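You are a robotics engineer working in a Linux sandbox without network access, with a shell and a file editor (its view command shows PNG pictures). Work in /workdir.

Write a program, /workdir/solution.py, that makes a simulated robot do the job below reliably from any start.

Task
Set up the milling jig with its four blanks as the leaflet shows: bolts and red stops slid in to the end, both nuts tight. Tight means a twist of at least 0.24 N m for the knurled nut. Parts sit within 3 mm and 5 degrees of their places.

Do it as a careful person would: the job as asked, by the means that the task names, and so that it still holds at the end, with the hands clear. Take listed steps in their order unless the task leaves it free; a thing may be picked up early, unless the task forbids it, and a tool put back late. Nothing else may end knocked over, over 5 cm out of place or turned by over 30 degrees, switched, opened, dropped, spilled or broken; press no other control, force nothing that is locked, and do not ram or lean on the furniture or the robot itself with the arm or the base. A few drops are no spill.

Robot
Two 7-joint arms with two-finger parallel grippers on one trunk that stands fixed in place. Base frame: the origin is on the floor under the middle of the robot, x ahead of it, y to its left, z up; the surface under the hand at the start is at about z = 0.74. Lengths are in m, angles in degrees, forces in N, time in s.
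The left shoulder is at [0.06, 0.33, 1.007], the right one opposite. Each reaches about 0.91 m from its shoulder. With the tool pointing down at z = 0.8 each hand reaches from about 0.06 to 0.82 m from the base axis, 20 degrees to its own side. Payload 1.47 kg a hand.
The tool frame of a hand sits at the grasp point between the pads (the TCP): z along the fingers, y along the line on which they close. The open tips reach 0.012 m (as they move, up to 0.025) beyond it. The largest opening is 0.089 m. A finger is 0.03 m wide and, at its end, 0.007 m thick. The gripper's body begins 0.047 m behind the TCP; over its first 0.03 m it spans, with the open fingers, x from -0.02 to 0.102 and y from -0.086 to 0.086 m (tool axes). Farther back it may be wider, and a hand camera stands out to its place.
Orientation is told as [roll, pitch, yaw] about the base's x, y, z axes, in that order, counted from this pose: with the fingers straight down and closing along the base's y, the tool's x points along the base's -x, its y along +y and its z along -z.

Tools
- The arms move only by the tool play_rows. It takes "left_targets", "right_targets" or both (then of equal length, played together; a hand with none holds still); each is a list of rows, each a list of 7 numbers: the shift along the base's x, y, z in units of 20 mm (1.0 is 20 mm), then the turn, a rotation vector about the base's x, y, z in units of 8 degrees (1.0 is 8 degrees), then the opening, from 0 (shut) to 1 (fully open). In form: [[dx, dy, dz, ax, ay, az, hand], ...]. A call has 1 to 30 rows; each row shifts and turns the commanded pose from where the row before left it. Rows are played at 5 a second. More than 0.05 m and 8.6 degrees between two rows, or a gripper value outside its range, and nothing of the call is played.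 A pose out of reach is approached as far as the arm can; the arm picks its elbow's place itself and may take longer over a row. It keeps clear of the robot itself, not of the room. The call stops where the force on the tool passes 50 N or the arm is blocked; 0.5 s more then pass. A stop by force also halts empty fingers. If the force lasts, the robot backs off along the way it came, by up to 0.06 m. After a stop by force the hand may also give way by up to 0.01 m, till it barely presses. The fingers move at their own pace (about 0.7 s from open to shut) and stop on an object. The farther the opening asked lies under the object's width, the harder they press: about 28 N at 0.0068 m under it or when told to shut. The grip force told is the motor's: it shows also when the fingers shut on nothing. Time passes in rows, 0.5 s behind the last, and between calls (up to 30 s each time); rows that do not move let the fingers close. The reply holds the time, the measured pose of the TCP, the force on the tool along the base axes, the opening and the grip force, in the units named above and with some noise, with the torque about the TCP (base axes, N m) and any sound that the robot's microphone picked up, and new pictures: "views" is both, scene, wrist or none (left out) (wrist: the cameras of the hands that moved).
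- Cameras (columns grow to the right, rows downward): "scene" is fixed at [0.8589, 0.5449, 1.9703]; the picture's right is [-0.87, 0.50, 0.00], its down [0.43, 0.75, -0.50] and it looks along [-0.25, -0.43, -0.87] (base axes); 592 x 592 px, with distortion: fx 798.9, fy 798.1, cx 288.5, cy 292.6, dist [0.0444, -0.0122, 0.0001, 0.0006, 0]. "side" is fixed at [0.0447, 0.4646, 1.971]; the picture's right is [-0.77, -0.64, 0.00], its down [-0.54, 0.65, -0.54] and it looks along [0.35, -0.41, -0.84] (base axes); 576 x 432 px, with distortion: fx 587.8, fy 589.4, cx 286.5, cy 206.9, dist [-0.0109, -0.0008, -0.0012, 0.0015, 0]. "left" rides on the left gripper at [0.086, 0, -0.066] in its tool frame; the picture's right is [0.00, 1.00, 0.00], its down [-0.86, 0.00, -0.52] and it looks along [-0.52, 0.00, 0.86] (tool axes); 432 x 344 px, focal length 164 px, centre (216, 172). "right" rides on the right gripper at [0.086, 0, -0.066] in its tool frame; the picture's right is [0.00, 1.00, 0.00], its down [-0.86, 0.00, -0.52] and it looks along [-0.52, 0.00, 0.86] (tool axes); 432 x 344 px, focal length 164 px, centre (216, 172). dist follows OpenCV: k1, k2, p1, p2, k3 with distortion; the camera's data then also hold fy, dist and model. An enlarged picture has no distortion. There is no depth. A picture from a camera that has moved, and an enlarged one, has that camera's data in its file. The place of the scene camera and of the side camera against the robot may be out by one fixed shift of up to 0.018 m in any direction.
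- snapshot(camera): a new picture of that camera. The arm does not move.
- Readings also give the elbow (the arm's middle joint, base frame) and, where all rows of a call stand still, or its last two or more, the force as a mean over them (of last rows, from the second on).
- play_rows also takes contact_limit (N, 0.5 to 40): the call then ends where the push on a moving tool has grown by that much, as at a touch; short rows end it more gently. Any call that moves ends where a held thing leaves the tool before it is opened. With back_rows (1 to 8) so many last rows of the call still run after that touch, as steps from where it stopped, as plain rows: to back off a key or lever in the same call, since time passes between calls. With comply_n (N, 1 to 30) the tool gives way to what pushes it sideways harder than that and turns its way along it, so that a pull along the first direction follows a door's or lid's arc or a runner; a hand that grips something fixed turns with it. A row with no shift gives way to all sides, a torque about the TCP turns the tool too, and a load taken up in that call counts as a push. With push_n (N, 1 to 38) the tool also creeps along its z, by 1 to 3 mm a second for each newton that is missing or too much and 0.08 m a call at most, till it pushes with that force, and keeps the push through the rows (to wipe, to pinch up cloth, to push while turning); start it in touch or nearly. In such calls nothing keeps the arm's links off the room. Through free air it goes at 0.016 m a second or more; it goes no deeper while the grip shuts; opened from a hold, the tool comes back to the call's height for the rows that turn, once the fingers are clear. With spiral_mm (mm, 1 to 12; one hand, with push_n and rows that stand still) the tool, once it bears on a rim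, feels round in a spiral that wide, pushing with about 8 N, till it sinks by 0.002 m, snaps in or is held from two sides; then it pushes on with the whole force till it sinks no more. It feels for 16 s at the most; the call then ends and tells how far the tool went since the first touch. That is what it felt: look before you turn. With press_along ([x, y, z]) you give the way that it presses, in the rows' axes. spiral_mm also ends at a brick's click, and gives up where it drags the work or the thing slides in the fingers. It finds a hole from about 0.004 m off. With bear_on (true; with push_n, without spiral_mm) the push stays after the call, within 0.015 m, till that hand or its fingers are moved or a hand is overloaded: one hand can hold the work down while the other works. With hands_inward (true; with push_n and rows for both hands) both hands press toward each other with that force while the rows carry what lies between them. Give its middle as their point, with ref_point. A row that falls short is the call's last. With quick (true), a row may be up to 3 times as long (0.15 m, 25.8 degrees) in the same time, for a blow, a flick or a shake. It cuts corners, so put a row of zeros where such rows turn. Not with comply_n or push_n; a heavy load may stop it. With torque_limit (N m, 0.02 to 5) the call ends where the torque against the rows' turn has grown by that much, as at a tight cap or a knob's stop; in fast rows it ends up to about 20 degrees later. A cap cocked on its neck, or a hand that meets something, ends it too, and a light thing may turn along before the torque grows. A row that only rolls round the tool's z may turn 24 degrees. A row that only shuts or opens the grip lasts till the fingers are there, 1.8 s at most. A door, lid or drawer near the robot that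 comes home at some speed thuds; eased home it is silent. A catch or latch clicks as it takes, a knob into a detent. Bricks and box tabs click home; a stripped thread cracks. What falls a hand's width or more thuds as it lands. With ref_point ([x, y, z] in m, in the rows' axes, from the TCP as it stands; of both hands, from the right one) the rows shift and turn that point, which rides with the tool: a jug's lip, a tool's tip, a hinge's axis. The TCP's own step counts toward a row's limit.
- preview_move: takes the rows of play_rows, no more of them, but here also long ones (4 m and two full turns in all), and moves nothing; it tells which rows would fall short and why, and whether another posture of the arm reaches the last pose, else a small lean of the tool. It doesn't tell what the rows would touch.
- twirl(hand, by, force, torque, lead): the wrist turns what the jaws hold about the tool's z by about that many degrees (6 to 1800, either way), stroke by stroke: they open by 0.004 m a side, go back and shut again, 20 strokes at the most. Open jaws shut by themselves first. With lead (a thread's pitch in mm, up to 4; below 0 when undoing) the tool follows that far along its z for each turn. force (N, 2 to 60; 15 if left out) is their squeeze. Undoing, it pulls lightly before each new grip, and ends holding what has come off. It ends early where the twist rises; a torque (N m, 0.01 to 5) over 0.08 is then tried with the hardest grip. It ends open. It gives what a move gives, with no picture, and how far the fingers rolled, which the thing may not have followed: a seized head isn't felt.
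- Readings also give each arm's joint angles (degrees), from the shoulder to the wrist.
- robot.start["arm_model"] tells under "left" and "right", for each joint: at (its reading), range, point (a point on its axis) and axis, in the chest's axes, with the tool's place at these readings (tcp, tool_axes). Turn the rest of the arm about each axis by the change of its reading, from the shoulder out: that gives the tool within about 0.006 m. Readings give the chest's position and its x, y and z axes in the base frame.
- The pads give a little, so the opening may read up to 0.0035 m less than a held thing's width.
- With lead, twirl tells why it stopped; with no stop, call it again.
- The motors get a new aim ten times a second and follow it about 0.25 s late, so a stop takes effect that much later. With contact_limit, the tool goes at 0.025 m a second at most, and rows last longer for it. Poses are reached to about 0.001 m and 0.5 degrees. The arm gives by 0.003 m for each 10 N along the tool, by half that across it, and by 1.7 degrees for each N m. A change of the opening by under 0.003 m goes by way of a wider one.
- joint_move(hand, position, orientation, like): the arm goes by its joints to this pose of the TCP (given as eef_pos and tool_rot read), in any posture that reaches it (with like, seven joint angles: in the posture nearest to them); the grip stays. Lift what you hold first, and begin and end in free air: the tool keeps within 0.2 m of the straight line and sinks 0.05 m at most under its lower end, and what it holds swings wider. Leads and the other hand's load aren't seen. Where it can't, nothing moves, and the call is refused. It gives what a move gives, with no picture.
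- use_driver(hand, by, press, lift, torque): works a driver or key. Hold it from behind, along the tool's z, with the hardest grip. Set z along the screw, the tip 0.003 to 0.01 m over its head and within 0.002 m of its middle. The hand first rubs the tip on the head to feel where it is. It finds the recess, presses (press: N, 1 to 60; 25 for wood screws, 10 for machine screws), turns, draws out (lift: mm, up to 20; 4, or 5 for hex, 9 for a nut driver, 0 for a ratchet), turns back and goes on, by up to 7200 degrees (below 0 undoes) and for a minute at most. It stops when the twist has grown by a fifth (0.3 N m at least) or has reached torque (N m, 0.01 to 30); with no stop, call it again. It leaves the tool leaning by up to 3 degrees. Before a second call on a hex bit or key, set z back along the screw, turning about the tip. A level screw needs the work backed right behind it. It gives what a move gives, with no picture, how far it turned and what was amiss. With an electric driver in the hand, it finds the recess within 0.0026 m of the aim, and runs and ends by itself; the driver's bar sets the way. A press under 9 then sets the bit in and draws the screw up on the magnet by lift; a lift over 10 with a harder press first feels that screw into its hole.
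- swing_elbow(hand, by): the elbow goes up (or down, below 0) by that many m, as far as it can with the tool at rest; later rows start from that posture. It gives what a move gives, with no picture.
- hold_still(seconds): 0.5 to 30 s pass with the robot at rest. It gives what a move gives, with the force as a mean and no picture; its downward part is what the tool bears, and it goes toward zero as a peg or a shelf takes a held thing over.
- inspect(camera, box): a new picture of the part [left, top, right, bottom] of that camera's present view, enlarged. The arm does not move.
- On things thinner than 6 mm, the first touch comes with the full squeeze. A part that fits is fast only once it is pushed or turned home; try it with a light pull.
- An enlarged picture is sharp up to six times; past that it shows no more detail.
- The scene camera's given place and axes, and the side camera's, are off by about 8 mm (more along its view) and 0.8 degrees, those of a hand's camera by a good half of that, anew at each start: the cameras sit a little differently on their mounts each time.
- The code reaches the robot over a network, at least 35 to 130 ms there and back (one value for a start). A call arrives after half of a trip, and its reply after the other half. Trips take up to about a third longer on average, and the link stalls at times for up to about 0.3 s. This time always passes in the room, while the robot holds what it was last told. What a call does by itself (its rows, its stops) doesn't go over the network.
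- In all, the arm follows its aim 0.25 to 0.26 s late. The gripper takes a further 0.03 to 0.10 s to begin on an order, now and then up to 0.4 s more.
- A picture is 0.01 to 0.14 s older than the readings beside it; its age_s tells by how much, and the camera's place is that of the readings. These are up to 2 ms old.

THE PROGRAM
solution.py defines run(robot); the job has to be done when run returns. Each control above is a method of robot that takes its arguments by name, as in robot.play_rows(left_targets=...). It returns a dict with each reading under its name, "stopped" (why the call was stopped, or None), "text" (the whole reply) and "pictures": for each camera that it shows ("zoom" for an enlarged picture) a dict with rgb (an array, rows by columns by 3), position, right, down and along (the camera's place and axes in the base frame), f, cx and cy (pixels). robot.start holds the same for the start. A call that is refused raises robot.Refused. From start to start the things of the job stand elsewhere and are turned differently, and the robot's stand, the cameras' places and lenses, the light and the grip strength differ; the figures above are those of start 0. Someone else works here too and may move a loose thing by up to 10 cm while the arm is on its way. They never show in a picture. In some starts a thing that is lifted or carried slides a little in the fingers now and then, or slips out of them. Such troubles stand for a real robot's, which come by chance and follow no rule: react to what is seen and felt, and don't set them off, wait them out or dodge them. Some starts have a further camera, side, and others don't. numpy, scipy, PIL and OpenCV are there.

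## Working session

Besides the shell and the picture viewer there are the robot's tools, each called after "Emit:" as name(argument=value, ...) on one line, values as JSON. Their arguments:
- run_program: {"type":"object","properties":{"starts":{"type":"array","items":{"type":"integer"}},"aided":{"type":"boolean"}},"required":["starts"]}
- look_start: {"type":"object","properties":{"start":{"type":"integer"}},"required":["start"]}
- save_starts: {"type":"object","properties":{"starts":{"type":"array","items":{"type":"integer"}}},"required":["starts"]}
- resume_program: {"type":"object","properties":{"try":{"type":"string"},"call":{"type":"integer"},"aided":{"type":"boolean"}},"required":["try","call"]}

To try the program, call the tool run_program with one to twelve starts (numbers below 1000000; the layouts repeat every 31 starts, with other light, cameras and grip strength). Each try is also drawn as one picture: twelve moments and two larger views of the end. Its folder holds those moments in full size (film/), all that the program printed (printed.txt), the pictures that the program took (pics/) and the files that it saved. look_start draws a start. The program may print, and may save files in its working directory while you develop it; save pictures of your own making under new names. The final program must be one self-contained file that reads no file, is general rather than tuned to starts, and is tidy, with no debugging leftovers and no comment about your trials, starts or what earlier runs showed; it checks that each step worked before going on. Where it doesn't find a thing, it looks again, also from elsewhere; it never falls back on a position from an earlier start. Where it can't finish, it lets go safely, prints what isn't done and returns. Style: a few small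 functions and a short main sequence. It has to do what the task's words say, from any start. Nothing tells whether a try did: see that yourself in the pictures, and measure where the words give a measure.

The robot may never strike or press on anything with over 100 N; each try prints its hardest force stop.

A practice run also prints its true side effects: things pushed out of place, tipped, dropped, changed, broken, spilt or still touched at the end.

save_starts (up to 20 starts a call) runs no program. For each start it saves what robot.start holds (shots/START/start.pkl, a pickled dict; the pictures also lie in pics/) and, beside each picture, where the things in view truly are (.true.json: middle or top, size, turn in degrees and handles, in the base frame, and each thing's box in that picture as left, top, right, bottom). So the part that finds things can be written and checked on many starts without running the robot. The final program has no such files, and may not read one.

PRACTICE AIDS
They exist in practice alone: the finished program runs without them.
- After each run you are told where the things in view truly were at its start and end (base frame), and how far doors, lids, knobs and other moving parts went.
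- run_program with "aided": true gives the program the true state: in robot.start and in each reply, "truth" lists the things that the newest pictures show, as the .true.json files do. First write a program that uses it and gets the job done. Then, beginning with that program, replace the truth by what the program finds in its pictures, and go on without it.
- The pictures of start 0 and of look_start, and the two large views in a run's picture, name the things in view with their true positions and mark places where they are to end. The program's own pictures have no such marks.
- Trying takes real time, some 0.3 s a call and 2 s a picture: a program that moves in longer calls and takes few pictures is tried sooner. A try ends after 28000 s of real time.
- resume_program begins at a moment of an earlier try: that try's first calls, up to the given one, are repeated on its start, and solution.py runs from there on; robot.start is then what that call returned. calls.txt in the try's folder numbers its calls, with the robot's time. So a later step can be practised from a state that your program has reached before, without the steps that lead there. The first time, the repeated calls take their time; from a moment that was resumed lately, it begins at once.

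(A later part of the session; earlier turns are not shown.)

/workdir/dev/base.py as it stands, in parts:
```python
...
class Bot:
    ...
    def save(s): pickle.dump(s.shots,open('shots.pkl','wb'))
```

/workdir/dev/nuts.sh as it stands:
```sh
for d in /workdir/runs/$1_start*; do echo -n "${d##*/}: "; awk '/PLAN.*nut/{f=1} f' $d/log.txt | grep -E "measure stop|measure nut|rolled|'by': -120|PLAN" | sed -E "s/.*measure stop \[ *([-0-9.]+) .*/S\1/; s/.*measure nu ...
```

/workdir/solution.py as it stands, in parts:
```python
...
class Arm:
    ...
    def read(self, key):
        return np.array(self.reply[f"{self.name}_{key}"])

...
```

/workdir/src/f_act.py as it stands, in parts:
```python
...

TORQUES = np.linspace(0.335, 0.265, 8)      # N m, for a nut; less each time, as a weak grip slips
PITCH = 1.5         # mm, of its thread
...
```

```bash
cd /workdir; bash dev/nuts.sh 040; for s in 58 173; do awk '/PLAN.*nut/{f=1} f' runs/040_start$s/log.txt | grep -E "pushed|contact_limit': (11|14|17|20)" | cut -c1-200; echo; done
```

```text
040_start173: | r850 r850 r112 r82 S-0.6 n-6. n-0.4 | r850 r850 r440 r120 r120 r120 r120 r120 r2 S-0.0 r-240 r27 r2 S-0.1 r-240 r174 r39 S-0.5 r-240 r198 r1 S-0.6 r-240 r198 r1 S-0.6 n-6. n-0.1 
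040_start58: | r850 r850 r110 r1 S-1.3 S-2.1 S-1.4 n-1.0 | r850 r850 r141 r2 S-0.7 r-240 r130 r11 S-0.6 r-240 r198 r13 S-0.3 r-240 r198 r17 S-0.3 r-240 r198 r12 S-0.5 n-2.5 n0.09 
  850  540   33    pushed [9.9738 0.0311 0.4996]
  913  579   34    pushed [ 8.7738 -0.7689 -0.0004]
 1128  716   35    pushed [10.0502  0.3311 -0.9004]
 1192  762   35    pushed [ 9.5502  0.4311 -0.2004]
 1249  804   35       . play_rows {'right_targets': 17, 'contact_limit': 11} [567.2 -89.5 810.5] [0.3 0.5 0. ] F [-1.5  0.3  0. ] M [ 0.   -0.01  0.02] o 0 j [   0   32   29  105  -20   49 -142] stopp
 1249  804   35    pushed [11.1502  0.2311  1.3996]
 1316  853   35    pushed [ 9.7502 -0.0689  0.6996]
 1372  894   35       . play_rows {'right_targets': 17, 'contact_limit': 14} [567.  -89.3 809.1] [ 0.1  0.3 -0.4] F [-1.6 -0.2 -0.1] M [0.04 0.06 0.02] o 0 j [   0   32   28  105  -20   49 -142] stopp
 1372  894   35    pushed [10.9502  0.4311 -0.0004]
 1445  944   35    pushed [ 9.8502 -0.3689  0.0996]
 1503  984   35       . play_rows {'right_targets': 17, 'contact_limit': 17} [566.9 -88.2 809.4] [0.2 0.4 0. ] F [-4.3  0.   1. ] M [ 0.01  0.04 -0.03] o 0.0001 j [   0   32   28  105  -20   49 -142] 
 1503  984   35    pushed [10.8502  1.5311  0.2996]
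 1575 1031   36    pushed [ 9.8502  1.2311 -0.5004]
 1632 1070   36       . play_rows {'right_targets': 17, 'contact_limit': 20} [567.1 -88.9 809.1] [ 0.2  0.7 -0.1] F [-4.   0.1  1.2] M [ 0.02  0.04 -0.03] o 0 j [   0   32   28  104  -20   49 -142] st
 1632 1070   36    pushed [11.0502  0.8311 -0.0004]
 1704 1121   36    pushed [ 9.6502  1.3311 -0.0004]

  887  566   32    pushed [10.4457  0.2027  1.3996]
  964  619   32    pushed [9.5457 0.4027 0.3996]
 1165  753   33    pushed [10.1162  0.2026 -0.5004]
 1340  906   33    pushed [9.8162 0.7026 0.6996]
 1400  953   33       . play_rows {'right_targets': 17, 'contact_limit': 11} [ 566.1 -139.5  809.8] [-0.1  0.3 -0. ] F [-1.2 -0.6  0.5] M [-0.01  0.01  0.01] o 0 j [  -4   28   27  110  -17   46 -148]
 1400  953   33    pushed [9.8162 0.0026 0.6996]
 1460  995   33    pushed [9.7162 0.8026 0.4996]
 1516 1033   34       . play_rows {'right_targets': 17, 'contact_limit': 14} [ 566.9 -139.   808.2] [0.1 0.3 0.1] F [-0.8 -0.5 -0.2] M [-0.01 -0.01  0.  ] o 0 j [  -3   28   26  110  -16   46 -148] st
 1516 1033   34    pushed [10.6162  0.5026 -0.9004]
 1589 1084   34    pushed [ 9.5162  0.2026 -0.5004]
 1645 1127   34       . play_rows {'right_targets': 17, 'contact_limit': 17} [ 567.  -139.   808.3] [ 0.2  0.7 -0.1] F [-2.3 -0.9  0.7] M [ 0.    0.01 -0.01] o 0.0001 j [  -3   28   26  110  -16   46 
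 1645 1127   34    pushed [10.7162  0.5026 -0.8004]
 1717 1184   34    pushed [ 9.3162 -0.1974  0.0996]
 1774 1228   34       . play_rows {'right_targets': 17, 'contact_limit': 20} [ 567.2 -139.5  808.6] [0.1 0.7 0.1] F [-2.1 -0.3 -0.1] M [-0.02  0.05  0.03] o 0 j [  -3   28   26  110  -16   46 -149] st
 1774 1228   34    pushed [10.9162  0.0026 -0.5004]
 1845 1282   34    pushed [ 9.3162  1.0026 -0.8004]
```

```bash
cd /workdir; sed -i '/len(bench.mounted) == 19 and attempt < 4/d' src/f_act.py; sed -i 's/^TORQUES = np.linspace(0.335, 0.265, 8)      #/TORQUES = np.linspace(0.335, 0.245, 10)     #/' src/f_act.py; diff -r src dev/src_039; ./build.sh final; awk 'length>120' solution.py | wc -l; grep -n -E "DBG|\blog2?\(|dump\(|KEEP|pickle|open\(|save_state|RESUME|LIMIT|truth" solution.py; python -m pyflakes solution.py 2>&1 | head; python - <<'E'
import ast,builtins,symtable
src=open('/workdir/solution.py').read()
top=symtable.symtable(src,'s','exec')
g={s.get_name() for s in top.get_symbols() if s.is_assigned() or s.is_imported() or s.is_namespace()}
used=set()
def walk(t):
    for s in t.get_symbols():
        if s.is_referenced() and (s.is_global() or t is top):
            used.add(s.get_name())
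            if s.get_name() not in g and not hasattr(builtins,s.get_name()): print('undefined',s.get_name(),t.get_name())
    for c in t.get_children(): walk(c)
walk(top)
print('unused',g-used)
E
cp -r src dev/src_041; cp solution.py dev/final_041.py; sed -n 1,30p solution.py; grep -n -i -E "#.*(start|trial|run |earlier|showed)" solution.py
```

```text
diff -r src/f_act.py dev/src_039/f_act.py
5c5
< TORQUES = np.linspace(0.335, 0.245, 10)     # N m, for a nut; less each time, as a weak grip slips
---
> TORQUES = np.linspace(0.335, 0.265, 8)      # N m, for a nut; less each time, as a weak grip slips
382c382
< def push_home(bench, stop, force=8):
---
> def push_home(bench, stop):
389c389
<     pushed = not arm.feel(arm.way_to(start), 3) and not arm.feel(arm.way_to(plan.tool), 8) and arm.feel(stroke, force)
---
>     pushed = not arm.feel(arm.way_to(start), 3) and not arm.feel(arm.way_to(plan.tool), 8) and arm.feel(stroke, 8)
429c429
<     twirl(at_nut(bench, nut), -240, 2 * TORQUES[0])
---
>     twirl(at_nut(bench, nut), -120, 2 * TORQUES[0])
448c448
<         push_home(bench, stop, 8 + 3 * attempt)
---
>         push_home(bench, stop)
 2008 11709 92083 solution.py
0
390:        return np.log(self.image + 0.3)
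1285:    def is_open(stroke):
1296:    return sorted((shift for shift in shifts if bench.is_over_table(part.middle + 2 * shift) and is_open(shift)),
python3.13: No module named pyflakes
unused {'run'}
"""Set up the milling jig: bolts, stops, pin, liners, blanks, clamps, washers and nuts.

Everything is found with the two hand cameras, by fitting the edges of known shapes.
Poses are 4 x 4 matrices, lengths are in m and angles in degrees.
"""
from contextlib import suppress
from copy import copy
from dataclasses import dataclass, replace
from functools import cache, cached_property
from itertools import islice, product

import cv2
import numpy as np
from numpy.linalg import inv, norm
from scipy.ndimage import map_coordinates, maximum_filter
from scipy.spatial import KDTree
from scipy.spatial.transform import Rotation

TABLE = 0.74
UP = np.array([0.0, 0.0, 1.0])
DOWN = np.diag([-1.0, 1.0, -1.0, 1.0])


# ---------------------------------------------------------------- poses

def at(x=0.0, y=0.0, z=0.0, yaw=0.0, pitch=0.0, roll=0.0):
    pose = np.eye(4)
    pose[:3, :3] = Rotation.from_euler("xyz", [roll, pitch, yaw], degrees=True).as_matrix()
    pose[:3, 3] = x, y, z
    return pose
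1382:RUN_DOWN = 1700     # once started, it is still loose after this turn
```

Emit:
run_program(starts=[207,208,209,210,211,212,213,214,215,216,217,218])

```text
start 207: the program ran to its end; ended at 1238 s after 516 calls; force stops 0; side effects: none; picture: runs/041_start207/film.png
truly, at the start (base frame, m): bronze liner middle [0.424, -0.02, 0.757], turned 83.0 degrees; flanged blank middle [0.731, 0.308, 0.771], turned -94.0 degrees; bronze liner middle [0.606, 0.263, 0.757], turned -88.0 degrees; flanged blank middle [0.417, 0.075, 0.771], turned 10.0 degrees; bronze liner middle [0.51, 0.277, 0.757], turned -82.0 degrees; flanged blank middle [0.344, 0.19, 0.771], turned -66.0 degrees; bronze liner middle [0.478, 0.39, 0.757], turned 16.0 degrees; flanged blank middle [0.695, 0.06, 0.771], turned -111.0 degrees; slot bolt middle [0.688, -0.326, 0.79], turned -78.0 degrees; slot stop middle [0.706, -0.225, 0.76], turned 127.0 degrees; bridge clamp middle [0.815, -0.36, 0.747], turned -32.0 degrees; thick washer middle [0.445, -0.48, 0.744], turned 90.0 degrees; slot bolt middle [0.669, -0.43, 0.79], turned -61.0 degrees; slot stop middle [0.503, -0.421, 0.76], turned -78.0 degrees; bridge clamp middle [0.433, -0.246, 0.747], turned 130.0 degrees; thick washer middle [0.55, -0.562, 0.744], turned 176.0 degrees
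truly, at the end (base frame, m): bronze liner middle [0.59, -0.235, 0.777], turned 83.0 degrees; flanged blank middle [0.59, -0.056, 0.791], turned -124.0 degrees; bronze liner middle [0.59, 0.035, 0.777], turned -118.0 degrees; flanged blank middle [0.591, -0.235, 0.791], turned 0.0 degrees; bronze liner middle [0.59, -0.056, 0.777], turned -112.0 degrees; flanged blank middle [0.59, -0.146, 0.791], turned -96.0 degrees; bronze liner middle [0.59, -0.146, 0.777], turned -44.0 degrees; flanged blank middle [0.59, 0.035, 0.791], turned -120.0 degrees; slot bolt middle [0.59, -0.01, 0.811], turned -92.0 degrees; slot stop middle [0.553, -0.01, 0.78], turned -91.0 degrees; bridge clamp middle [0.589, -0.19, 0.829], turned -90.0 degrees; thick washer middle [0.589, -0.011, 0.84], turned 141.0 degrees; slot bolt middle [0.59, -0.19, 0.811], turned -94.0 degrees; slot stop middle [0.553, -0.19, 0.78], turned -91.0 degrees; bridge clamp middle [0.59, -0.01, 0.829], turned 90.0 degrees; thick washer middle [0.589, -0.19, 0.84], turned -149.0 degrees
Trouble: the way to a blank is not as planned
The jig is set up.

start 208: the program ran to its end; ended at 1224 s after 518 calls; force stops 0; side effects: none; picture: runs/041_start208/film.png
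truly, at the start (base frame, m): bronze liner middle [0.437, 0.43, 0.757], turned 172.0 degrees; flanged blank middle [0.605, -0.006, 0.771], turned -102.0 degrees; bronze liner middle [0.521, 0.451, 0.757], turned -26.0 degrees; flanged blank middle [0.607, 0.194, 0.771], turned -84.0 degrees; bronze liner middle [0.401, 0.2, 0.757], turned -151.0 degrees; flanged blank middle [0.523, 0.305, 0.771], turned 119.0 degrees; bronze liner middle [0.562, 0.533, 0.757], turned 41.0 degrees; flanged blank middle [0.667, 0.376, 0.771], turned -56.0 degrees; slot bolt middle [0.551, -0.148, 0.79], turned -94.0 degrees; slot stop middle [0.657, -0.07, 0.76], turned -82.0 degrees; bridge clamp middle [0.7, -0.293, 0.747], turned 94.0 degrees; thick washer middle [0.45, -0.495, 0.744], turned 138.0 degrees; slot bolt middle [0.521, -0.273, 0.79], turned -117.0 degrees; slot stop middle [0.509, -0.203, 0.76], turned -66.0 degrees; bridge clamp middle [0.357, -0.095, 0.747], turned 76.0 degrees; thick washer middle [0.425, -0.033, 0.744], turned -169.0 degrees
truly, at the end (base frame, m): bronze liner middle [0.54, 0.185, 0.777], turned -178.0 degrees; flanged blank middle [0.54, -0.085, 0.791], turned -112.0 degrees; bronze liner middle [0.541, 0.095, 0.777], turned -75.0 degrees; flanged blank middle [0.541, 0.185, 0.791], turned -94.0 degrees; bronze liner middle [0.54, -0.085, 0.777], turned -176.0 degrees; flanged blank middle [0.541, 0.095, 0.791], turned 89.0 degrees; bronze liner middle [0.541, 0.005, 0.777], turned -19.0 degrees; flanged blank middle [0.541, 0.004, 0.791], turned -96.0 degrees; slot bolt middle [0.54, -0.04, 0.811], turned -94.0 degrees; slot stop middle [0.503, 0.14, 0.78], turned -90.0 degrees; bridge clamp middle [0.54, -0.04, 0.829], turned 89.0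 degrees; thick washer middle [0.54, 0.14, 0.84], turned -153.0 degrees; slot bolt middle [0.54, 0.14, 0.811], turned -94.0 degrees; slot stop middle [0.503, -0.04, 0.78], turned -91.0 degrees; bridge clamp middle [0.54, 0.14, 0.829], turned 90.0 degrees; thick washer middle [0.54, -0.04, 0.84], turned -179.0 degrees
Trouble: the left hand no longer finds a liner where it was
Trouble: a washer slipped out of the right hand
The jig is set up.

start 209: the program ran to its end; ended at 1464 s after 609 calls; force stops 0; side effects: none; picture: runs/041_start209/film.png
truly, at the start (base frame, m): bronze liner middle [0.496, -0.015, 0.757], turned 131.0 degrees; flanged blank middle [0.713, -0.02, 0.771], turned -9.0 degrees; bronze liner middle [0.536, 0.29, 0.757], turned -87.0 degrees; flanged blank middle [0.626, 0.073, 0.771], turned -139.0 degrees; bronze liner middle [0.79, 0.082, 0.757], turned 141.0 degrees; flanged blank middle [0.717, -0.153, 0.771], turned -146.0 degrees; bronze liner middle [0.441, 0.065, 0.757], turned -8.0 degrees; flanged blank middle [0.689, 0.258, 0.771], turned -21.0 degrees; slot bolt middle [0.665, -0.417, 0.79], turned -90.0 degrees; slot stop middle [0.719, -0.294, 0.76], turned -129.0 degrees; bridge clamp middle [0.454, -0.152, 0.747], turned -105.0 degrees; thick washer middle [0.891, -0.444, 0.744], turned 72.0 degrees; slot bolt middle [0.73, -0.446, 0.79], turned -74.0 degrees; slot stop middle [0.754, -0.503, 0.76], turned 145.0 degrees; bridge clamp middle [0.398, -0.426, 0.747], turned 115.0 degrees; thick washer middle [0.764, -0.578, 0.744], turned 167.0 degrees
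truly, at the end (base frame, m): bronze liner middle [0.64, -0.195, 0.777], turned 140.0 degrees; flanged blank middle [0.64, -0.195, 0.791], turned -49.0 degrees; bronze liner middle [0.64, -0.104, 0.777], turned -116.0 degrees; flanged blank middle [0.64, -0.104, 0.791], turned -159.0 degrees; bronze liner middle [0.64, -0.015, 0.777], turned 124.0 degrees; flanged blank middle [0.641, -0.284, 0.791], turned -126.0 degrees; bronze liner middle [0.641, -0.284, 0.777], turned -8.0 degrees; flanged blank middle [0.64, -0.015, 0.791], turned -51.0 degrees; slot bolt middle [0.64, -0.06, 0.811], turned -94.0 degrees; slot stop middle [0.603, -0.239, 0.78], turned -90.0 degrees; bridge clamp middle [0.64, -0.06, 0.829], turned -91.0 degrees; thick washer middle [0.64, -0.239, 0.84], turned 80.0 degrees; slot bolt middle [0.64, -0.24, 0.811], turned -94.0 degrees; slot stop middle [0.603, -0.06, 0.78], turned -89.0 degrees; bridge clamp middle [0.64, -0.239, 0.829], turned 90.0 degrees; thick washer middle [0.64, -0.06, 0.84], turned -154.0 degrees
The jig is set up.

start 210: the program ran to its end; ended at 1318 s after 568 calls; force stops 0; side effects: none; picture: runs/041_start210/film.png
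truly, at the start (base frame, m): bronze liner middle [0.558, 0.402, 0.757], turned 149.0 degrees; flanged blank middle [0.68, 0.19, 0.771], turned 148.0 degrees; bronze liner middle [0.374, 0.476, 0.757], turned 42.0 degrees; flanged blank middle [0.661, 0.027, 0.771], turned -23.0 degrees; bronze liner middle [0.806, 0.265, 0.757], turned 20.0 degrees; flanged blank middle [0.444, 0.394, 0.771], turned -8.0 degrees; bronze liner middle [0.681, 0.279, 0.757], turned 66.0 degrees; flanged blank middle [0.454, 0.215, 0.771], turned -167.0 degrees; slot bolt middle [0.669, -0.193, 0.79], turned -80.0 degrees; slot stop middle [0.57, -0.225, 0.76], turned -69.0 degrees; bridge clamp middle [0.762, -0.299, 0.747], turned 59.0 degrees; thick washer middle [0.582, -0.446, 0.744], turned 146.0 degrees; slot bolt middle [0.69, -0.327, 0.79], turned -57.0 degrees; slot stop middle [0.674, -0.24, 0.76], turned -93.0 degrees; bridge clamp middle [0.466, -0.173, 0.747], turned -89.0 degrees; thick washer middle [0.695, -0.07, 0.744], turned 46.0 degrees
truly, at the end (base frame, m): bronze liner middle [0.59, -0.134, 0.777], turned 86.0 degrees; flanged blank middle [0.59, 0.135, 0.791], turned 138.0 degrees; bronze liner middle [0.59, 0.045, 0.777], turned -36.0 degrees; flanged blank middle [0.591, -0.045, 0.791], turned -33.0 degrees; bronze liner middle [0.59, 0.135, 0.777], turned -5.0 degrees; flanged blank middle [0.59, 0.045, 0.791], turned -48.0 degrees; bronze liner middle [0.59, -0.045, 0.777], turned 26.0 degrees; flanged blank middle [0.59, -0.134, 0.791], turned 173.0 degrees; slot bolt middle [0.59, 0.09, 0.811], turned -94.0 degrees; slot stop middle [0.553, -0.089, 0.78], turned -90.0 degrees; bridge clamp middle [0.589, -0.09, 0.829], turned 90.0 degrees; thick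 washer middle [0.589, 0.09, 0.84], turned -162.0 degrees; slot bolt middle [0.59, -0.09, 0.811], turned -94.0 degrees; slot stop middle [0.553, 0.09, 0.78], turned -90.0 degrees; bridge clamp middle [0.589, 0.09, 0.829], turned -90.0 degrees; thick washer middle [0.589, -0.09, 0.84], turned 43.0 degrees
Trouble: the left hand no longer finds a liner where it was
The jig is set up.

start 211: the program ran to its end; ended at 1264 s after 526 calls; force stops 0; side effects: none; picture: runs/041_start211/film.png
truly, at the start (base frame, m): bronze liner middle [0.327, 0.306, 0.757], turned 160.0 degrees; flanged blank middle [0.643, -0.03, 0.771], turned 162.0 degrees; bronze liner middle [0.313, 0.136, 0.757], turned -64.0 degrees; flanged blank middle [0.407, 0.451, 0.771], turned 158.0 degrees; bronze liner middle [0.458, 0.24, 0.757], turned -66.0 degrees; flanged blank middle [0.402, 0.096, 0.771], turned 129.0 degrees; bronze liner middle [0.52, 0.319, 0.757], turned -110.0 degrees; flanged blank middle [0.606, 0.19, 0.771], turned 101.0 degrees; slot bolt middle [0.628, -0.167, 0.79], turned -61.0 degrees; slot stop middle [0.568, -0.204, 0.76], turned -70.0 degrees; bridge clamp middle [0.461, -0.305, 0.747], turned 46.0 degrees; thick washer middle [0.449, -0.524, 0.744], turned -99.0 degrees; slot bolt middle [0.64, -0.301, 0.79], turned -76.0 degrees; slot stop middle [0.62, -0.254, 0.76], turned -75.0 degrees; bridge clamp middle [0.698, -0.329, 0.747], turned -81.0 degrees; thick washer middle [0.761, -0.233, 0.744], turned 31.0 degrees
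truly, at the end (base frame, m): bronze liner middle [0.54, -0.134, 0.777], turned 119.0 degrees; flanged blank middle [0.541, -0.134, 0.791], turned 171.0 degrees; bronze liner middle [0.54, 0.135, 0.777], turned 159.0 degrees; flanged blank middle [0.54, 0.045, 0.791], turned 107.0 degrees; bronze liner middle [0.54, 0.045, 0.777], turned -87.0 degrees; flanged blank middle [0.541, -0.044, 0.791], turned 119.0 degrees; bronze liner middle [0.54, -0.044, 0.777], turned -150.0 degrees; flanged blank middle [0.541, 0.135, 0.791], turned 91.0 degrees; slot bolt middle [0.54, -0.09, 0.811], turned -94.0 degrees; slot stop middle [0.502, 0.09, 0.78], turned -91.0 degrees; bridge clamp middle [0.539, 0.09, 0.829], turned 90.0 degrees; thick washer middle [0.539, 0.09, 0.84], turned -26.0 degrees; slot bolt middle [0.539, 0.09, 0.811], turned -94.0 degrees; slot stop middle [0.503, -0.09, 0.78], turned -91.0 degrees; bridge clamp middle [0.54, -0.09, 0.829], turned -90.0 degrees; thick washer middle [0.54, -0.09, 0.84], turned 52.0 degrees
Trouble: a liner slipped out of the right hand
Trouble: a clamp slipped out of the right hand
The jig is set up.

start 212: the program ran to its end; ended at 1413 s after 547 calls; force stops 0; side effects: none; picture: runs/041_start212/film.png
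truly, at the start (base frame, m): bronze liner middle [0.593, 0.301, 0.757], turned 8.0 degrees; flanged blank middle [0.726, -0.006, 0.771], turned 3.0 degrees; bronze liner middle [0.398, 0.125, 0.757], turned -21.0 degrees; flanged blank middle [0.416, 0.409, 0.771], turned 74.0 degrees; bronze liner middle [0.703, 0.443, 0.757], turned 3.0 degrees; flanged blank middle [0.701, 0.343, 0.771], turned 5.0 degrees; bronze liner middle [0.453, 0.328, 0.757], turned 13.0 degrees; flanged blank middle [0.71, 0.183, 0.771], turned 100.0 degrees; slot bolt middle [0.72, -0.183, 0.79], turned -88.0 degrees; slot stop middle [0.775, -0.12, 0.76], turned 80.0 degrees; bridge clamp middle [0.503, -0.172, 0.747], turned -173.0 degrees; thick washer middle [0.661, -0.457, 0.744], turned -28.0 degrees; slot bolt middle [0.605, -0.322, 0.79], turned -90.0 degrees; slot stop middle [0.508, -0.26, 0.76], turned -30.0 degrees; bridge clamp middle [0.763, -0.367, 0.747], turned -35.0 degrees; thick washer middle [0.685, -0.238, 0.744], turned 137.0 degrees
truly, at the end (base frame, m): bronze liner middle [0.64, 0.045, 0.777], turned -21.0 degrees; flanged blank middle [0.64, -0.134, 0.791], turned 23.0 degrees; bronze liner middle [0.64, -0.134, 0.777], turned -31.0 degrees; flanged blank middle [0.64, -0.044, 0.791], turned -175.0 degrees; bronze liner middle [0.64, 0.135, 0.777], turned -28.0 degrees; flanged blank middle [0.641, 0.045, 0.791], turned -26.0 degrees; bronze liner middle [0.64, -0.044, 0.777], turned -27.0 degrees; flanged blank middle [0.64, 0.134, 0.791], turned 90.0 degrees; slot bolt middle [0.64, 0.09, 0.811], turned -94.0 degrees; slot stop middle [0.602, -0.09, 0.78], turned -91.0 degrees; bridge clamp middle [0.64, 0.09, 0.829], turned -90.0 degrees; thick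 washer middle [0.639, -0.091, 0.84], turned -2.0 degrees; slot bolt middle [0.639, -0.09, 0.811], turned -92.0 degrees; slot stop middle [0.603, 0.09, 0.78], turned -90.0 degrees; bridge clamp middle [0.639, -0.09, 0.829], turned -90.0 degrees; thick washer middle [0.64, 0.09, 0.84], turned 166.0 degrees
The jig is set up.

start 213: the program ran to its end; ended at 1184 s after 485 calls; force stops 0; side effects: none; picture: runs/041_start213/film.png
truly, at the start (base frame, m): bronze liner middle [0.447, 0.035, 0.757], turned 144.0 degrees; flanged blank middle [0.706, 0.089, 0.771], turned 115.0 degrees; bronze liner middle [0.673, 0.429, 0.757], turned -46.0 degrees; flanged blank middle [0.747, 0.211, 0.771], turned -112.0 degrees; bronze liner middle [0.609, 0.241, 0.757], turned -139.0 degrees; flanged blank middle [0.563, 0.525, 0.771], turned -19.0 degrees; bronze liner middle [0.527, 0.322, 0.757], turned -72.0 degrees; flanged blank middle [0.801, 0.347, 0.771], turned -21.0 degrees; slot bolt middle [0.801, -0.157, 0.79], turned -92.0 degrees; slot stop middle [0.714, -0.053, 0.76], turned 136.0 degrees; bridge clamp middle [0.698, -0.399, 0.747], turned 105.0 degrees; thick washer middle [0.908, -0.268, 0.744], turned 87.0 degrees; slot bolt middle [0.739, -0.232, 0.79], turned -66.0 degrees; slot stop middle [0.625, -0.209, 0.76], turned -80.0 degrees; bridge clamp middle [0.425, -0.424, 0.747], turned -79.0 degrees; thick washer middle [0.56, -0.272, 0.744], turned 79.0 degrees
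truly, at the end (base frame, m): bronze liner middle [0.64, -0.135, 0.777], turned 143.0 degrees; flanged blank middle [0.641, -0.045, 0.791], turned 95.0 degrees; bronze liner middle [0.64, 0.045, 0.777], turned -87.0 degrees; flanged blank middle [0.641, 0.045, 0.791], turned -132.0 degrees; bronze liner middle [0.64, 0.136, 0.777], turned -149.0 degrees; flanged blank middle [0.641, -0.135, 0.791], turned -89.0 degrees; bronze liner middle [0.641, -0.045, 0.777], turned -111.0 degrees; flanged blank middle [0.64, 0.136, 0.791], turned -42.0 degrees; slot bolt middle [0.64, -0.09, 0.811], turned -94.0 degrees; slot stop middle [0.603, -0.09, 0.78], turned -91.0 degrees; thick washer middle [0.639, -0.09, 0.84], turned 107.0 degrees; slot bolt middle [0.64, 0.09, 0.811], turned -94.0 degrees; slot stop middle [0.603, 0.09, 0.78], turned -90.0 degrees; bridge clamp middle [0.64, -0.09, 0.829], turned -90.0 degrees; thick washer middle [0.64, 0.091, 0.84], turned 108.0 degrees; setting pin middle [0.6, 0.0, 0.785], turned -71.0 degrees
The jig is set up.

start 214: the program ran to its end; ended at 1118 s after 457 calls; force stops 0; side effects: none; picture: runs/041_start214/film.png
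truly, at the start (base frame, m): bronze liner middle [0.411, 0.132, 0.757], turned 39.0 degrees; flanged blank middle [0.696, -0.017, 0.771], turned -108.0 degrees; bronze liner middle [0.574, 0.398, 0.757], turned -177.0 degrees; flanged blank middle [0.41, 0.288, 0.771], turned -13.0 degrees; bronze liner middle [0.696, 0.384, 0.757], turned 113.0 degrees; flanged blank middle [0.582, 0.205, 0.771], turned 14.0 degrees; bronze liner middle [0.491, 0.341, 0.757], turned 55.0 degrees; flanged blank middle [0.69, 0.087, 0.771], turned 88.0 degrees; slot bolt middle [0.732, -0.219, 0.79], turned -69.0 degrees; slot stop middle [0.498, -0.237, 0.76], turned -59.0 degrees; bridge clamp middle [0.683, -0.136, 0.747], turned 1.0 degrees; thick washer middle [0.632, -0.281, 0.744], turned 169.0 degrees; slot bolt middle [0.671, -0.218, 0.79], turned -76.0 degrees; slot stop middle [0.468, -0.29, 0.76], turned -78.0 degrees; bridge clamp middle [0.813, -0.264, 0.747], turned 114.0 degrees; thick washer middle [0.585, -0.432, 0.744], turned 113.0 degrees
truly, at the end (base frame, m): bronze liner middle [0.59, -0.135, 0.777], turned 28.0 degrees; flanged blank middle [0.59, -0.135, 0.791], turned -128.0 degrees; bronze liner middle [0.59, -0.045, 0.777], turned 133.0 degrees; flanged blank middle [0.59, -0.046, 0.791], turned -44.0 degrees; bronze liner middle [0.59, 0.135, 0.777], turned 84.0 degrees; flanged blank middle [0.59, 0.135, 0.791], turned 4.0 degrees; bronze liner middle [0.59, 0.045, 0.777], turned 25.0 degrees; flanged blank middle [0.59, 0.045, 0.791], turned 78.0 degrees; slot bolt middle [0.589, 0.09, 0.811], turned -94.0 degrees; slot stop middle [0.552, 0.09, 0.78], turned -91.0 degrees; bridge clamp middle [0.589, 0.091, 0.829], turned 90.0 degrees;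 thick washer middle [0.588, -0.09, 0.84], turned -173.0 degrees; slot bolt middle [0.589, -0.09, 0.811], turned -94.0 degrees; slot stop middle [0.552, -0.09, 0.78], turned -91.0 degrees; bridge clamp middle [0.588, -0.089, 0.829], turned 89.0 degrees; thick washer middle [0.589, 0.091, 0.84], turned 162.0 degrees
The jig is set up.

start 215: the program ran to its end; ended at 1397 s after 545 calls; force stops 0; side effects: none; picture: runs/041_start215/film.png
truly, at the start (base frame, m): bronze liner middle [0.566, 0.073, 0.757], turned -8.0 degrees; flanged blank middle [0.417, 0.09, 0.771], turned -24.0 degrees; bronze liner middle [0.533, 0.277, 0.757], turned 47.0 degrees; flanged blank middle [0.587, 0.17, 0.771], turned 170.0 degrees; bronze liner middle [0.652, 0.381, 0.757], turned -174.0 degrees; flanged blank middle [0.821, 0.139, 0.771], turned 162.0 degrees; bronze liner middle [0.724, 0.219, 0.757], turned -104.0 degrees; flanged blank middle [0.745, 0.303, 0.771], turned 46.0 degrees; slot bolt middle [0.724, -0.371, 0.79], turned -82.0 degrees; slot stop middle [0.712, -0.199, 0.76], turned 61.0 degrees; bridge clamp middle [0.481, -0.238, 0.747], turned 156.0 degrees; thick washer middle [0.766, -0.157, 0.744], turned -10.0 degrees; slot bolt middle [0.75, -0.429, 0.79], turned -73.0 degrees; slot stop middle [0.607, -0.356, 0.76], turned -63.0 degrees; bridge clamp middle [0.481, -0.354, 0.747], turned 135.0 degrees; thick washer middle [0.805, -0.462, 0.744], turned -7.0 degrees
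truly, at the end (base frame, m): bronze liner middle [0.64, -0.284, 0.777], turned -25.0 degrees; flanged blank middle [0.64, -0.284, 0.791], turned -34.0 degrees; bronze liner middle [0.641, -0.104, 0.777], turned 17.0 degrees; flanged blank middle [0.641, -0.195, 0.791], turned 130.0 degrees; bronze liner middle [0.64, -0.015, 0.777], turned 146.0 degrees; flanged blank middle [0.64, -0.016, 0.791], turned 142.0 degrees; bronze liner middle [0.64, -0.195, 0.777], turned -125.0 degrees; flanged blank middle [0.641, -0.104, 0.791], turned 5.0 degrees; slot bolt middle [0.64, -0.06, 0.811], turned -94.0 degrees; slot stop middle [0.603, -0.059, 0.78], turned -90.0 degrees; bridge clamp middle [0.64, -0.239, 0.829], turned 91.0 degrees; thick washer middle [0.64, -0.06, 0.84], turned -4.0 degrees; slot bolt middle [0.639, -0.24, 0.811], turned -94.0 degrees; slot stop middle [0.603, -0.24, 0.78], turned -91.0 degrees; bridge clamp middle [0.64, -0.06, 0.829], turned 89.0 degrees; thick washer middle [0.64, -0.239, 0.84], turned 15.0 degrees
The jig is set up.

start 216: the program ran to its end; ended at 1172 s after 503 calls; force stops 0; side effects: none; picture: runs/041_start216/film.png
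truly, at the start (base frame, m): bronze liner middle [0.438, -0.094, 0.757], turned 90.0 degrees; flanged blank middle [0.594, 0.266, 0.771], turned 113.0 degrees; bronze liner middle [0.435, -0.01, 0.757], turned -163.0 degrees; flanged blank middle [0.352, 0.379, 0.771], turned -116.0 degrees; bronze liner middle [0.79, 0.375, 0.757], turned -180.0 degrees; flanged blank middle [0.656, 0.071, 0.771], turned -155.0 degrees; bronze liner middle [0.462, 0.552, 0.757], turned 28.0 degrees; flanged blank middle [0.488, 0.214, 0.771], turned 75.0 degrees; slot bolt middle [0.633, -0.271, 0.79], turned -58.0 degrees; slot stop middle [0.592, -0.218, 0.76], turned -84.0 degrees; bridge clamp middle [0.671, -0.048, 0.747], turned 127.0 degrees; thick washer middle [0.437, -0.257, 0.744], turned 176.0 degrees; slot bolt middle [0.703, -0.325, 0.79], turned -91.0 degrees; slot stop middle [0.542, -0.393, 0.76], turned 138.0 degrees; bridge clamp middle [0.46, -0.364, 0.747], turned 11.0 degrees; thick washer middle [0.599, -0.327, 0.744], turned -180.0 degrees
truly, at the end (base frame, m): bronze liner middle [0.59, -0.135, 0.777], turned 99.0 degrees; flanged blank middle [0.59, -0.135, 0.791], turned 73.0 degrees; bronze liner middle [0.591, -0.045, 0.777], turned -167.0 degrees; flanged blank middle [0.59, 0.135, 0.791], turned -137.0 degrees; bronze liner middle [0.59, 0.135, 0.777], turned 146.0 degrees; flanged blank middle [0.59, 0.046, 0.791], turned -165.0 degrees; bronze liner middle [0.59, 0.045, 0.777], turned 45.0 degrees; flanged blank middle [0.591, -0.045, 0.791], turned 55.0 degrees; slot bolt middle [0.59, -0.09, 0.811], turned -94.0 degrees; slot stop middle [0.553, -0.09, 0.78], turned -91.0 degrees; bridge clamp middle [0.589, -0.089, 0.829], turned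 90.0 degrees; thick washer middle [0.589, -0.09, 0.84], turned 177.0 degrees; slot bolt middle [0.589, 0.09, 0.811], turned -94.0 degrees; slot stop middle [0.552, 0.09, 0.78], turned -91.0 degrees; bridge clamp middle [0.589, 0.09, 0.829], turned 90.0 degrees; thick washer middle [0.588, 0.09, 0.84], turned -140.0 degrees
Trouble: the left hand no longer finds a blank where it was
The jig is set up.

start 217: the program ran to its end; ended at 1157 s after 468 calls; force stops 0; side effects: none; picture: runs/041_start217/film.png
truly, at the start (base frame, m): bronze liner middle [0.591, 0.219, 0.757], turned -118.0 degrees; flanged blank middle [0.47, 0.26, 0.771], turned -69.0 degrees; bronze liner middle [0.344, 0.134, 0.757], turned -148.0 degrees; flanged blank middle [0.397, 0.038, 0.771], turned 137.0 degrees; bronze liner middle [0.67, 0.214, 0.757], turned 25.0 degrees; flanged blank middle [0.62, -0.025, 0.771], turned 150.0 degrees; bronze liner middle [0.601, 0.317, 0.757], turned -80.0 degrees; flanged blank middle [0.615, 0.091, 0.771], turned 164.0 degrees; slot bolt middle [0.657, -0.232, 0.79], turned -80.0 degrees; slot stop middle [0.548, -0.287, 0.76], turned -109.0 degrees; bridge clamp middle [0.548, -0.394, 0.747], turned -147.0 degrees; thick washer middle [0.628, -0.327, 0.744], turned -70.0 degrees; slot bolt middle [0.741, -0.256, 0.79], turned -51.0 degrees; slot stop middle [0.449, -0.338, 0.76], turned -118.0 degrees; bridge clamp middle [0.628, -0.128, 0.747], turned -38.0 degrees; thick washer middle [0.482, -0.507, 0.744], turned -58.0 degrees
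truly, at the end (base frame, m): bronze liner middle [0.54, -0.095, 0.777], turned -147.0 degrees; flanged blank middle [0.54, -0.005, 0.791], turned -99.0 degrees; bronze liner middle [0.54, -0.185, 0.777], turned -158.0 degrees; flanged blank middle [0.541, -0.095, 0.791], turned 127.0 degrees; bronze liner middle [0.54, 0.086, 0.777], turned 26.0 degrees; flanged blank middle [0.54, -0.185, 0.791], turned 160.0 degrees; bronze liner middle [0.54, -0.005, 0.777], turned -123.0 degrees; flanged blank middle [0.54, 0.086, 0.791], turned 154.0 degrees; slot bolt middle [0.539, 0.04, 0.811], turned -92.0 degrees; slot stop middle [0.502, -0.139, 0.78], turned -90.0 degrees; bridge clamp middle [0.539, 0.04, 0.829], turned -91.0 degrees; thick washer middle [0.54, -0.14, 0.84], turned -47.0 degrees; slot bolt middle [0.539, -0.14, 0.811], turned -94.0 degrees; slot stop middle [0.502, 0.04, 0.78], turned -91.0 degrees; bridge clamp middle [0.54, -0.14, 0.829], turned -90.0 degrees; thick washer middle [0.539, 0.039, 0.84], turned 3.0 degrees
The jig is set up.

start 218: the program ran to its end; ended at 1232 s after 524 calls; force stops 0; side effects: none; picture: runs/041_start218/film.png
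truly, at the start (base frame, m): bronze liner middle [0.293, 0.4, 0.757], turned 17.0 degrees; flanged blank middle [0.662, 0.146, 0.771], turned -23.0 degrees; bronze liner middle [0.432, 0.446, 0.757], turned -71.0 degrees; flanged blank middle [0.72, 0.577, 0.771], turned 94.0 degrees; bronze liner middle [0.412, 0.091, 0.757], turned 123.0 degrees; flanged blank middle [0.765, 0.481, 0.771], turned -164.0 degrees; bronze liner middle [0.463, 0.337, 0.757], turned 46.0 degrees; flanged blank middle [0.675, 0.292, 0.771], turned -59.0 degrees; slot bolt middle [0.685, -0.188, 0.79], turned -66.0 degrees; slot stop middle [0.663, -0.034, 0.76], turned 164.0 degrees; bridge clamp middle [0.421, -0.099, 0.747], turned -180.0 degrees; thick washer middle [0.654, -0.279, 0.744], turned -142.0 degrees; slot bolt middle [0.621, -0.182, 0.79], turned -99.0 degrees; slot stop middle [0.788, -0.228, 0.76], turned 63.0 degrees; bridge clamp middle [0.6, -0.257, 0.747], turned 85.0 degrees; thick washer middle [0.545, -0.306, 0.744], turned 159.0 degrees
truly, at the end (base frame, m): bronze liner middle [0.59, 0.185, 0.777], turned -32.0 degrees; flanged blank middle [0.591, -0.085, 0.791], turned -43.0 degrees; bronze liner middle [0.59, 0.005, 0.777], turned -122.0 degrees; flanged blank middle [0.591, 0.095, 0.791], turned 104.0 degrees; bronze liner middle [0.591, -0.085, 0.777], turned 113.0 degrees; flanged blank middle [0.589, 0.185, 0.791], turned 176.0 degrees; bronze liner middle [0.59, 0.095, 0.777], turned 22.0 degrees; flanged blank middle [0.591, 0.005, 0.791], turned -89.0 degrees; slot bolt middle [0.59, -0.04, 0.811], turned -94.0 degrees; slot stop middle [0.553, 0.14, 0.78], turned -91.0 degrees; bridge clamp middle [0.589, 0.14, 0.829], turned -90.0 degrees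; thick washer middle [0.589, -0.04, 0.84], turned -129.0 degrees; slot bolt middle [0.59, 0.14, 0.811], turned -94.0 degrees; slot stop middle [0.553, -0.04, 0.78], turned -91.0 degrees; bridge clamp middle [0.589, -0.039, 0.829], turned 90.0 degrees; thick washer middle [0.589, 0.14, 0.84], turned -162.0 degrees
Trouble: the left hand no longer finds a liner where it was
The jig is set up.
```

```bash
cd /workdir; ls runs/041_start213 runs/041_start213/film; python -c "
from PIL import Image
print(Image.open('runs/041_start213/film.png').size)"
```

```text
runs/041_start213:
calls.txt
film
film.png
pics
printed.txt
solution.py

runs/041_start213/film:
00_0s.png
01_44s.png
02_92s.png
03_118s.png
04_175s.png
05_253s.png
06_357s.png
07_501s.png
08_700s.png
09_869s.png
10_1028s.png
11_1184s.png
(1280, 1000)
```

View /workdir/runs/041_start213/film.png

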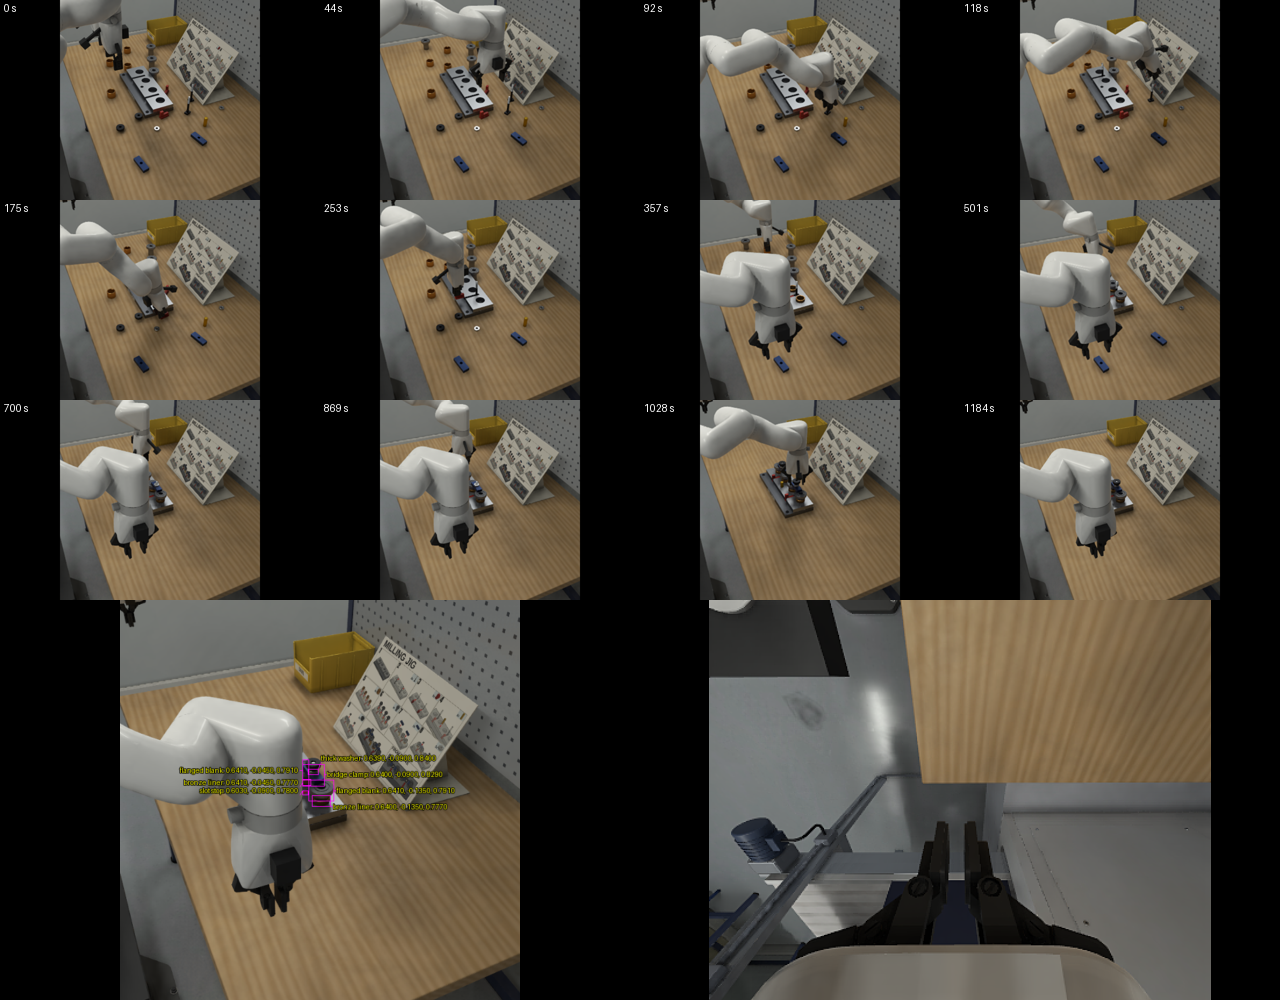

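```bash
cd /workdir; ls runs/041_start213/pics | tail -8; ls runs/041_start213/pics | wc -l; grep -n -E "twirl|inspect" runs/041_start213/calls.txt | tail -22 | cut -c1-200
```

```text
485_zoom.json
485_zoom.png
533_zoom.json
533_zoom.png
534_zoom.json
534_zoom.png
536_zoom.json
536_zoom.png
220
361:361 638.9 s inspect
366:366 647.1 s inspect
372:372 658.1 s inspect
377:377 667.7 s inspect
380:380 700.5 s twirl
390:390 763.2 s twirl
393:393 821.4 s twirl
407:407 869.4 s twirl
410:410 885.2 s twirl
421:421 908.0 s inspect
422:422 908.2 s inspect
424:424 914.7 s inspect
430:430 925.2 s inspect
435:435 933.1 s inspect
438:438 957.1 s twirl
448:448 1028.4 s twirl
451:451 1085.7 s twirl
465:465 1134.7 s twirl
468:468 1151.1 s twirl
479:479 1174.0 s inspect
480:480 1174.2 s inspect
482:482 1177.9 s inspect
```

```bash
cd /workdir; python - <<'E'
import glob
from PIL import Image, ImageDraw
W,H=400,320
m=Image.new('RGB',(4*W,3*H))
for i,s in enumerate(range(207,219)):
    f=sorted(glob.glob(f'runs/041_start{s}/film/*.png'))[-1]
    fs=sorted(glob.glob(f'runs/041_start{s}/pics/*_zoom.png'))
    im=Image.open(fs[-1]).convert('RGB').resize((W,H)).point(lambda v:int(255*(v/255)**0.7))
    ImageDraw.Draw(im).text((4,4),str(s),fill=(255,255,0))
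    m.paste(im,(i%4*W,i//4*H))
m.save('/workdir/dev/end041.png')
fs=sorted(glob.glob('runs/041_start213/pics/*.png'))[-12:]
m=Image.new('RGB',(4*W,3*H))
for i,f in enumerate(fs):
    im=Image.open(f).convert('RGB').resize((W,H)).point(lambda v:int(255*(v/255)**0.7))
    ImageDraw.Draw(im).text((4,4),f[-13:],fill=(255,255,0))
    m.paste(im,(i%4*W,i//4*H))
m.save('/workdir/dev/end213.png')
E
```

```text
(no output)
```

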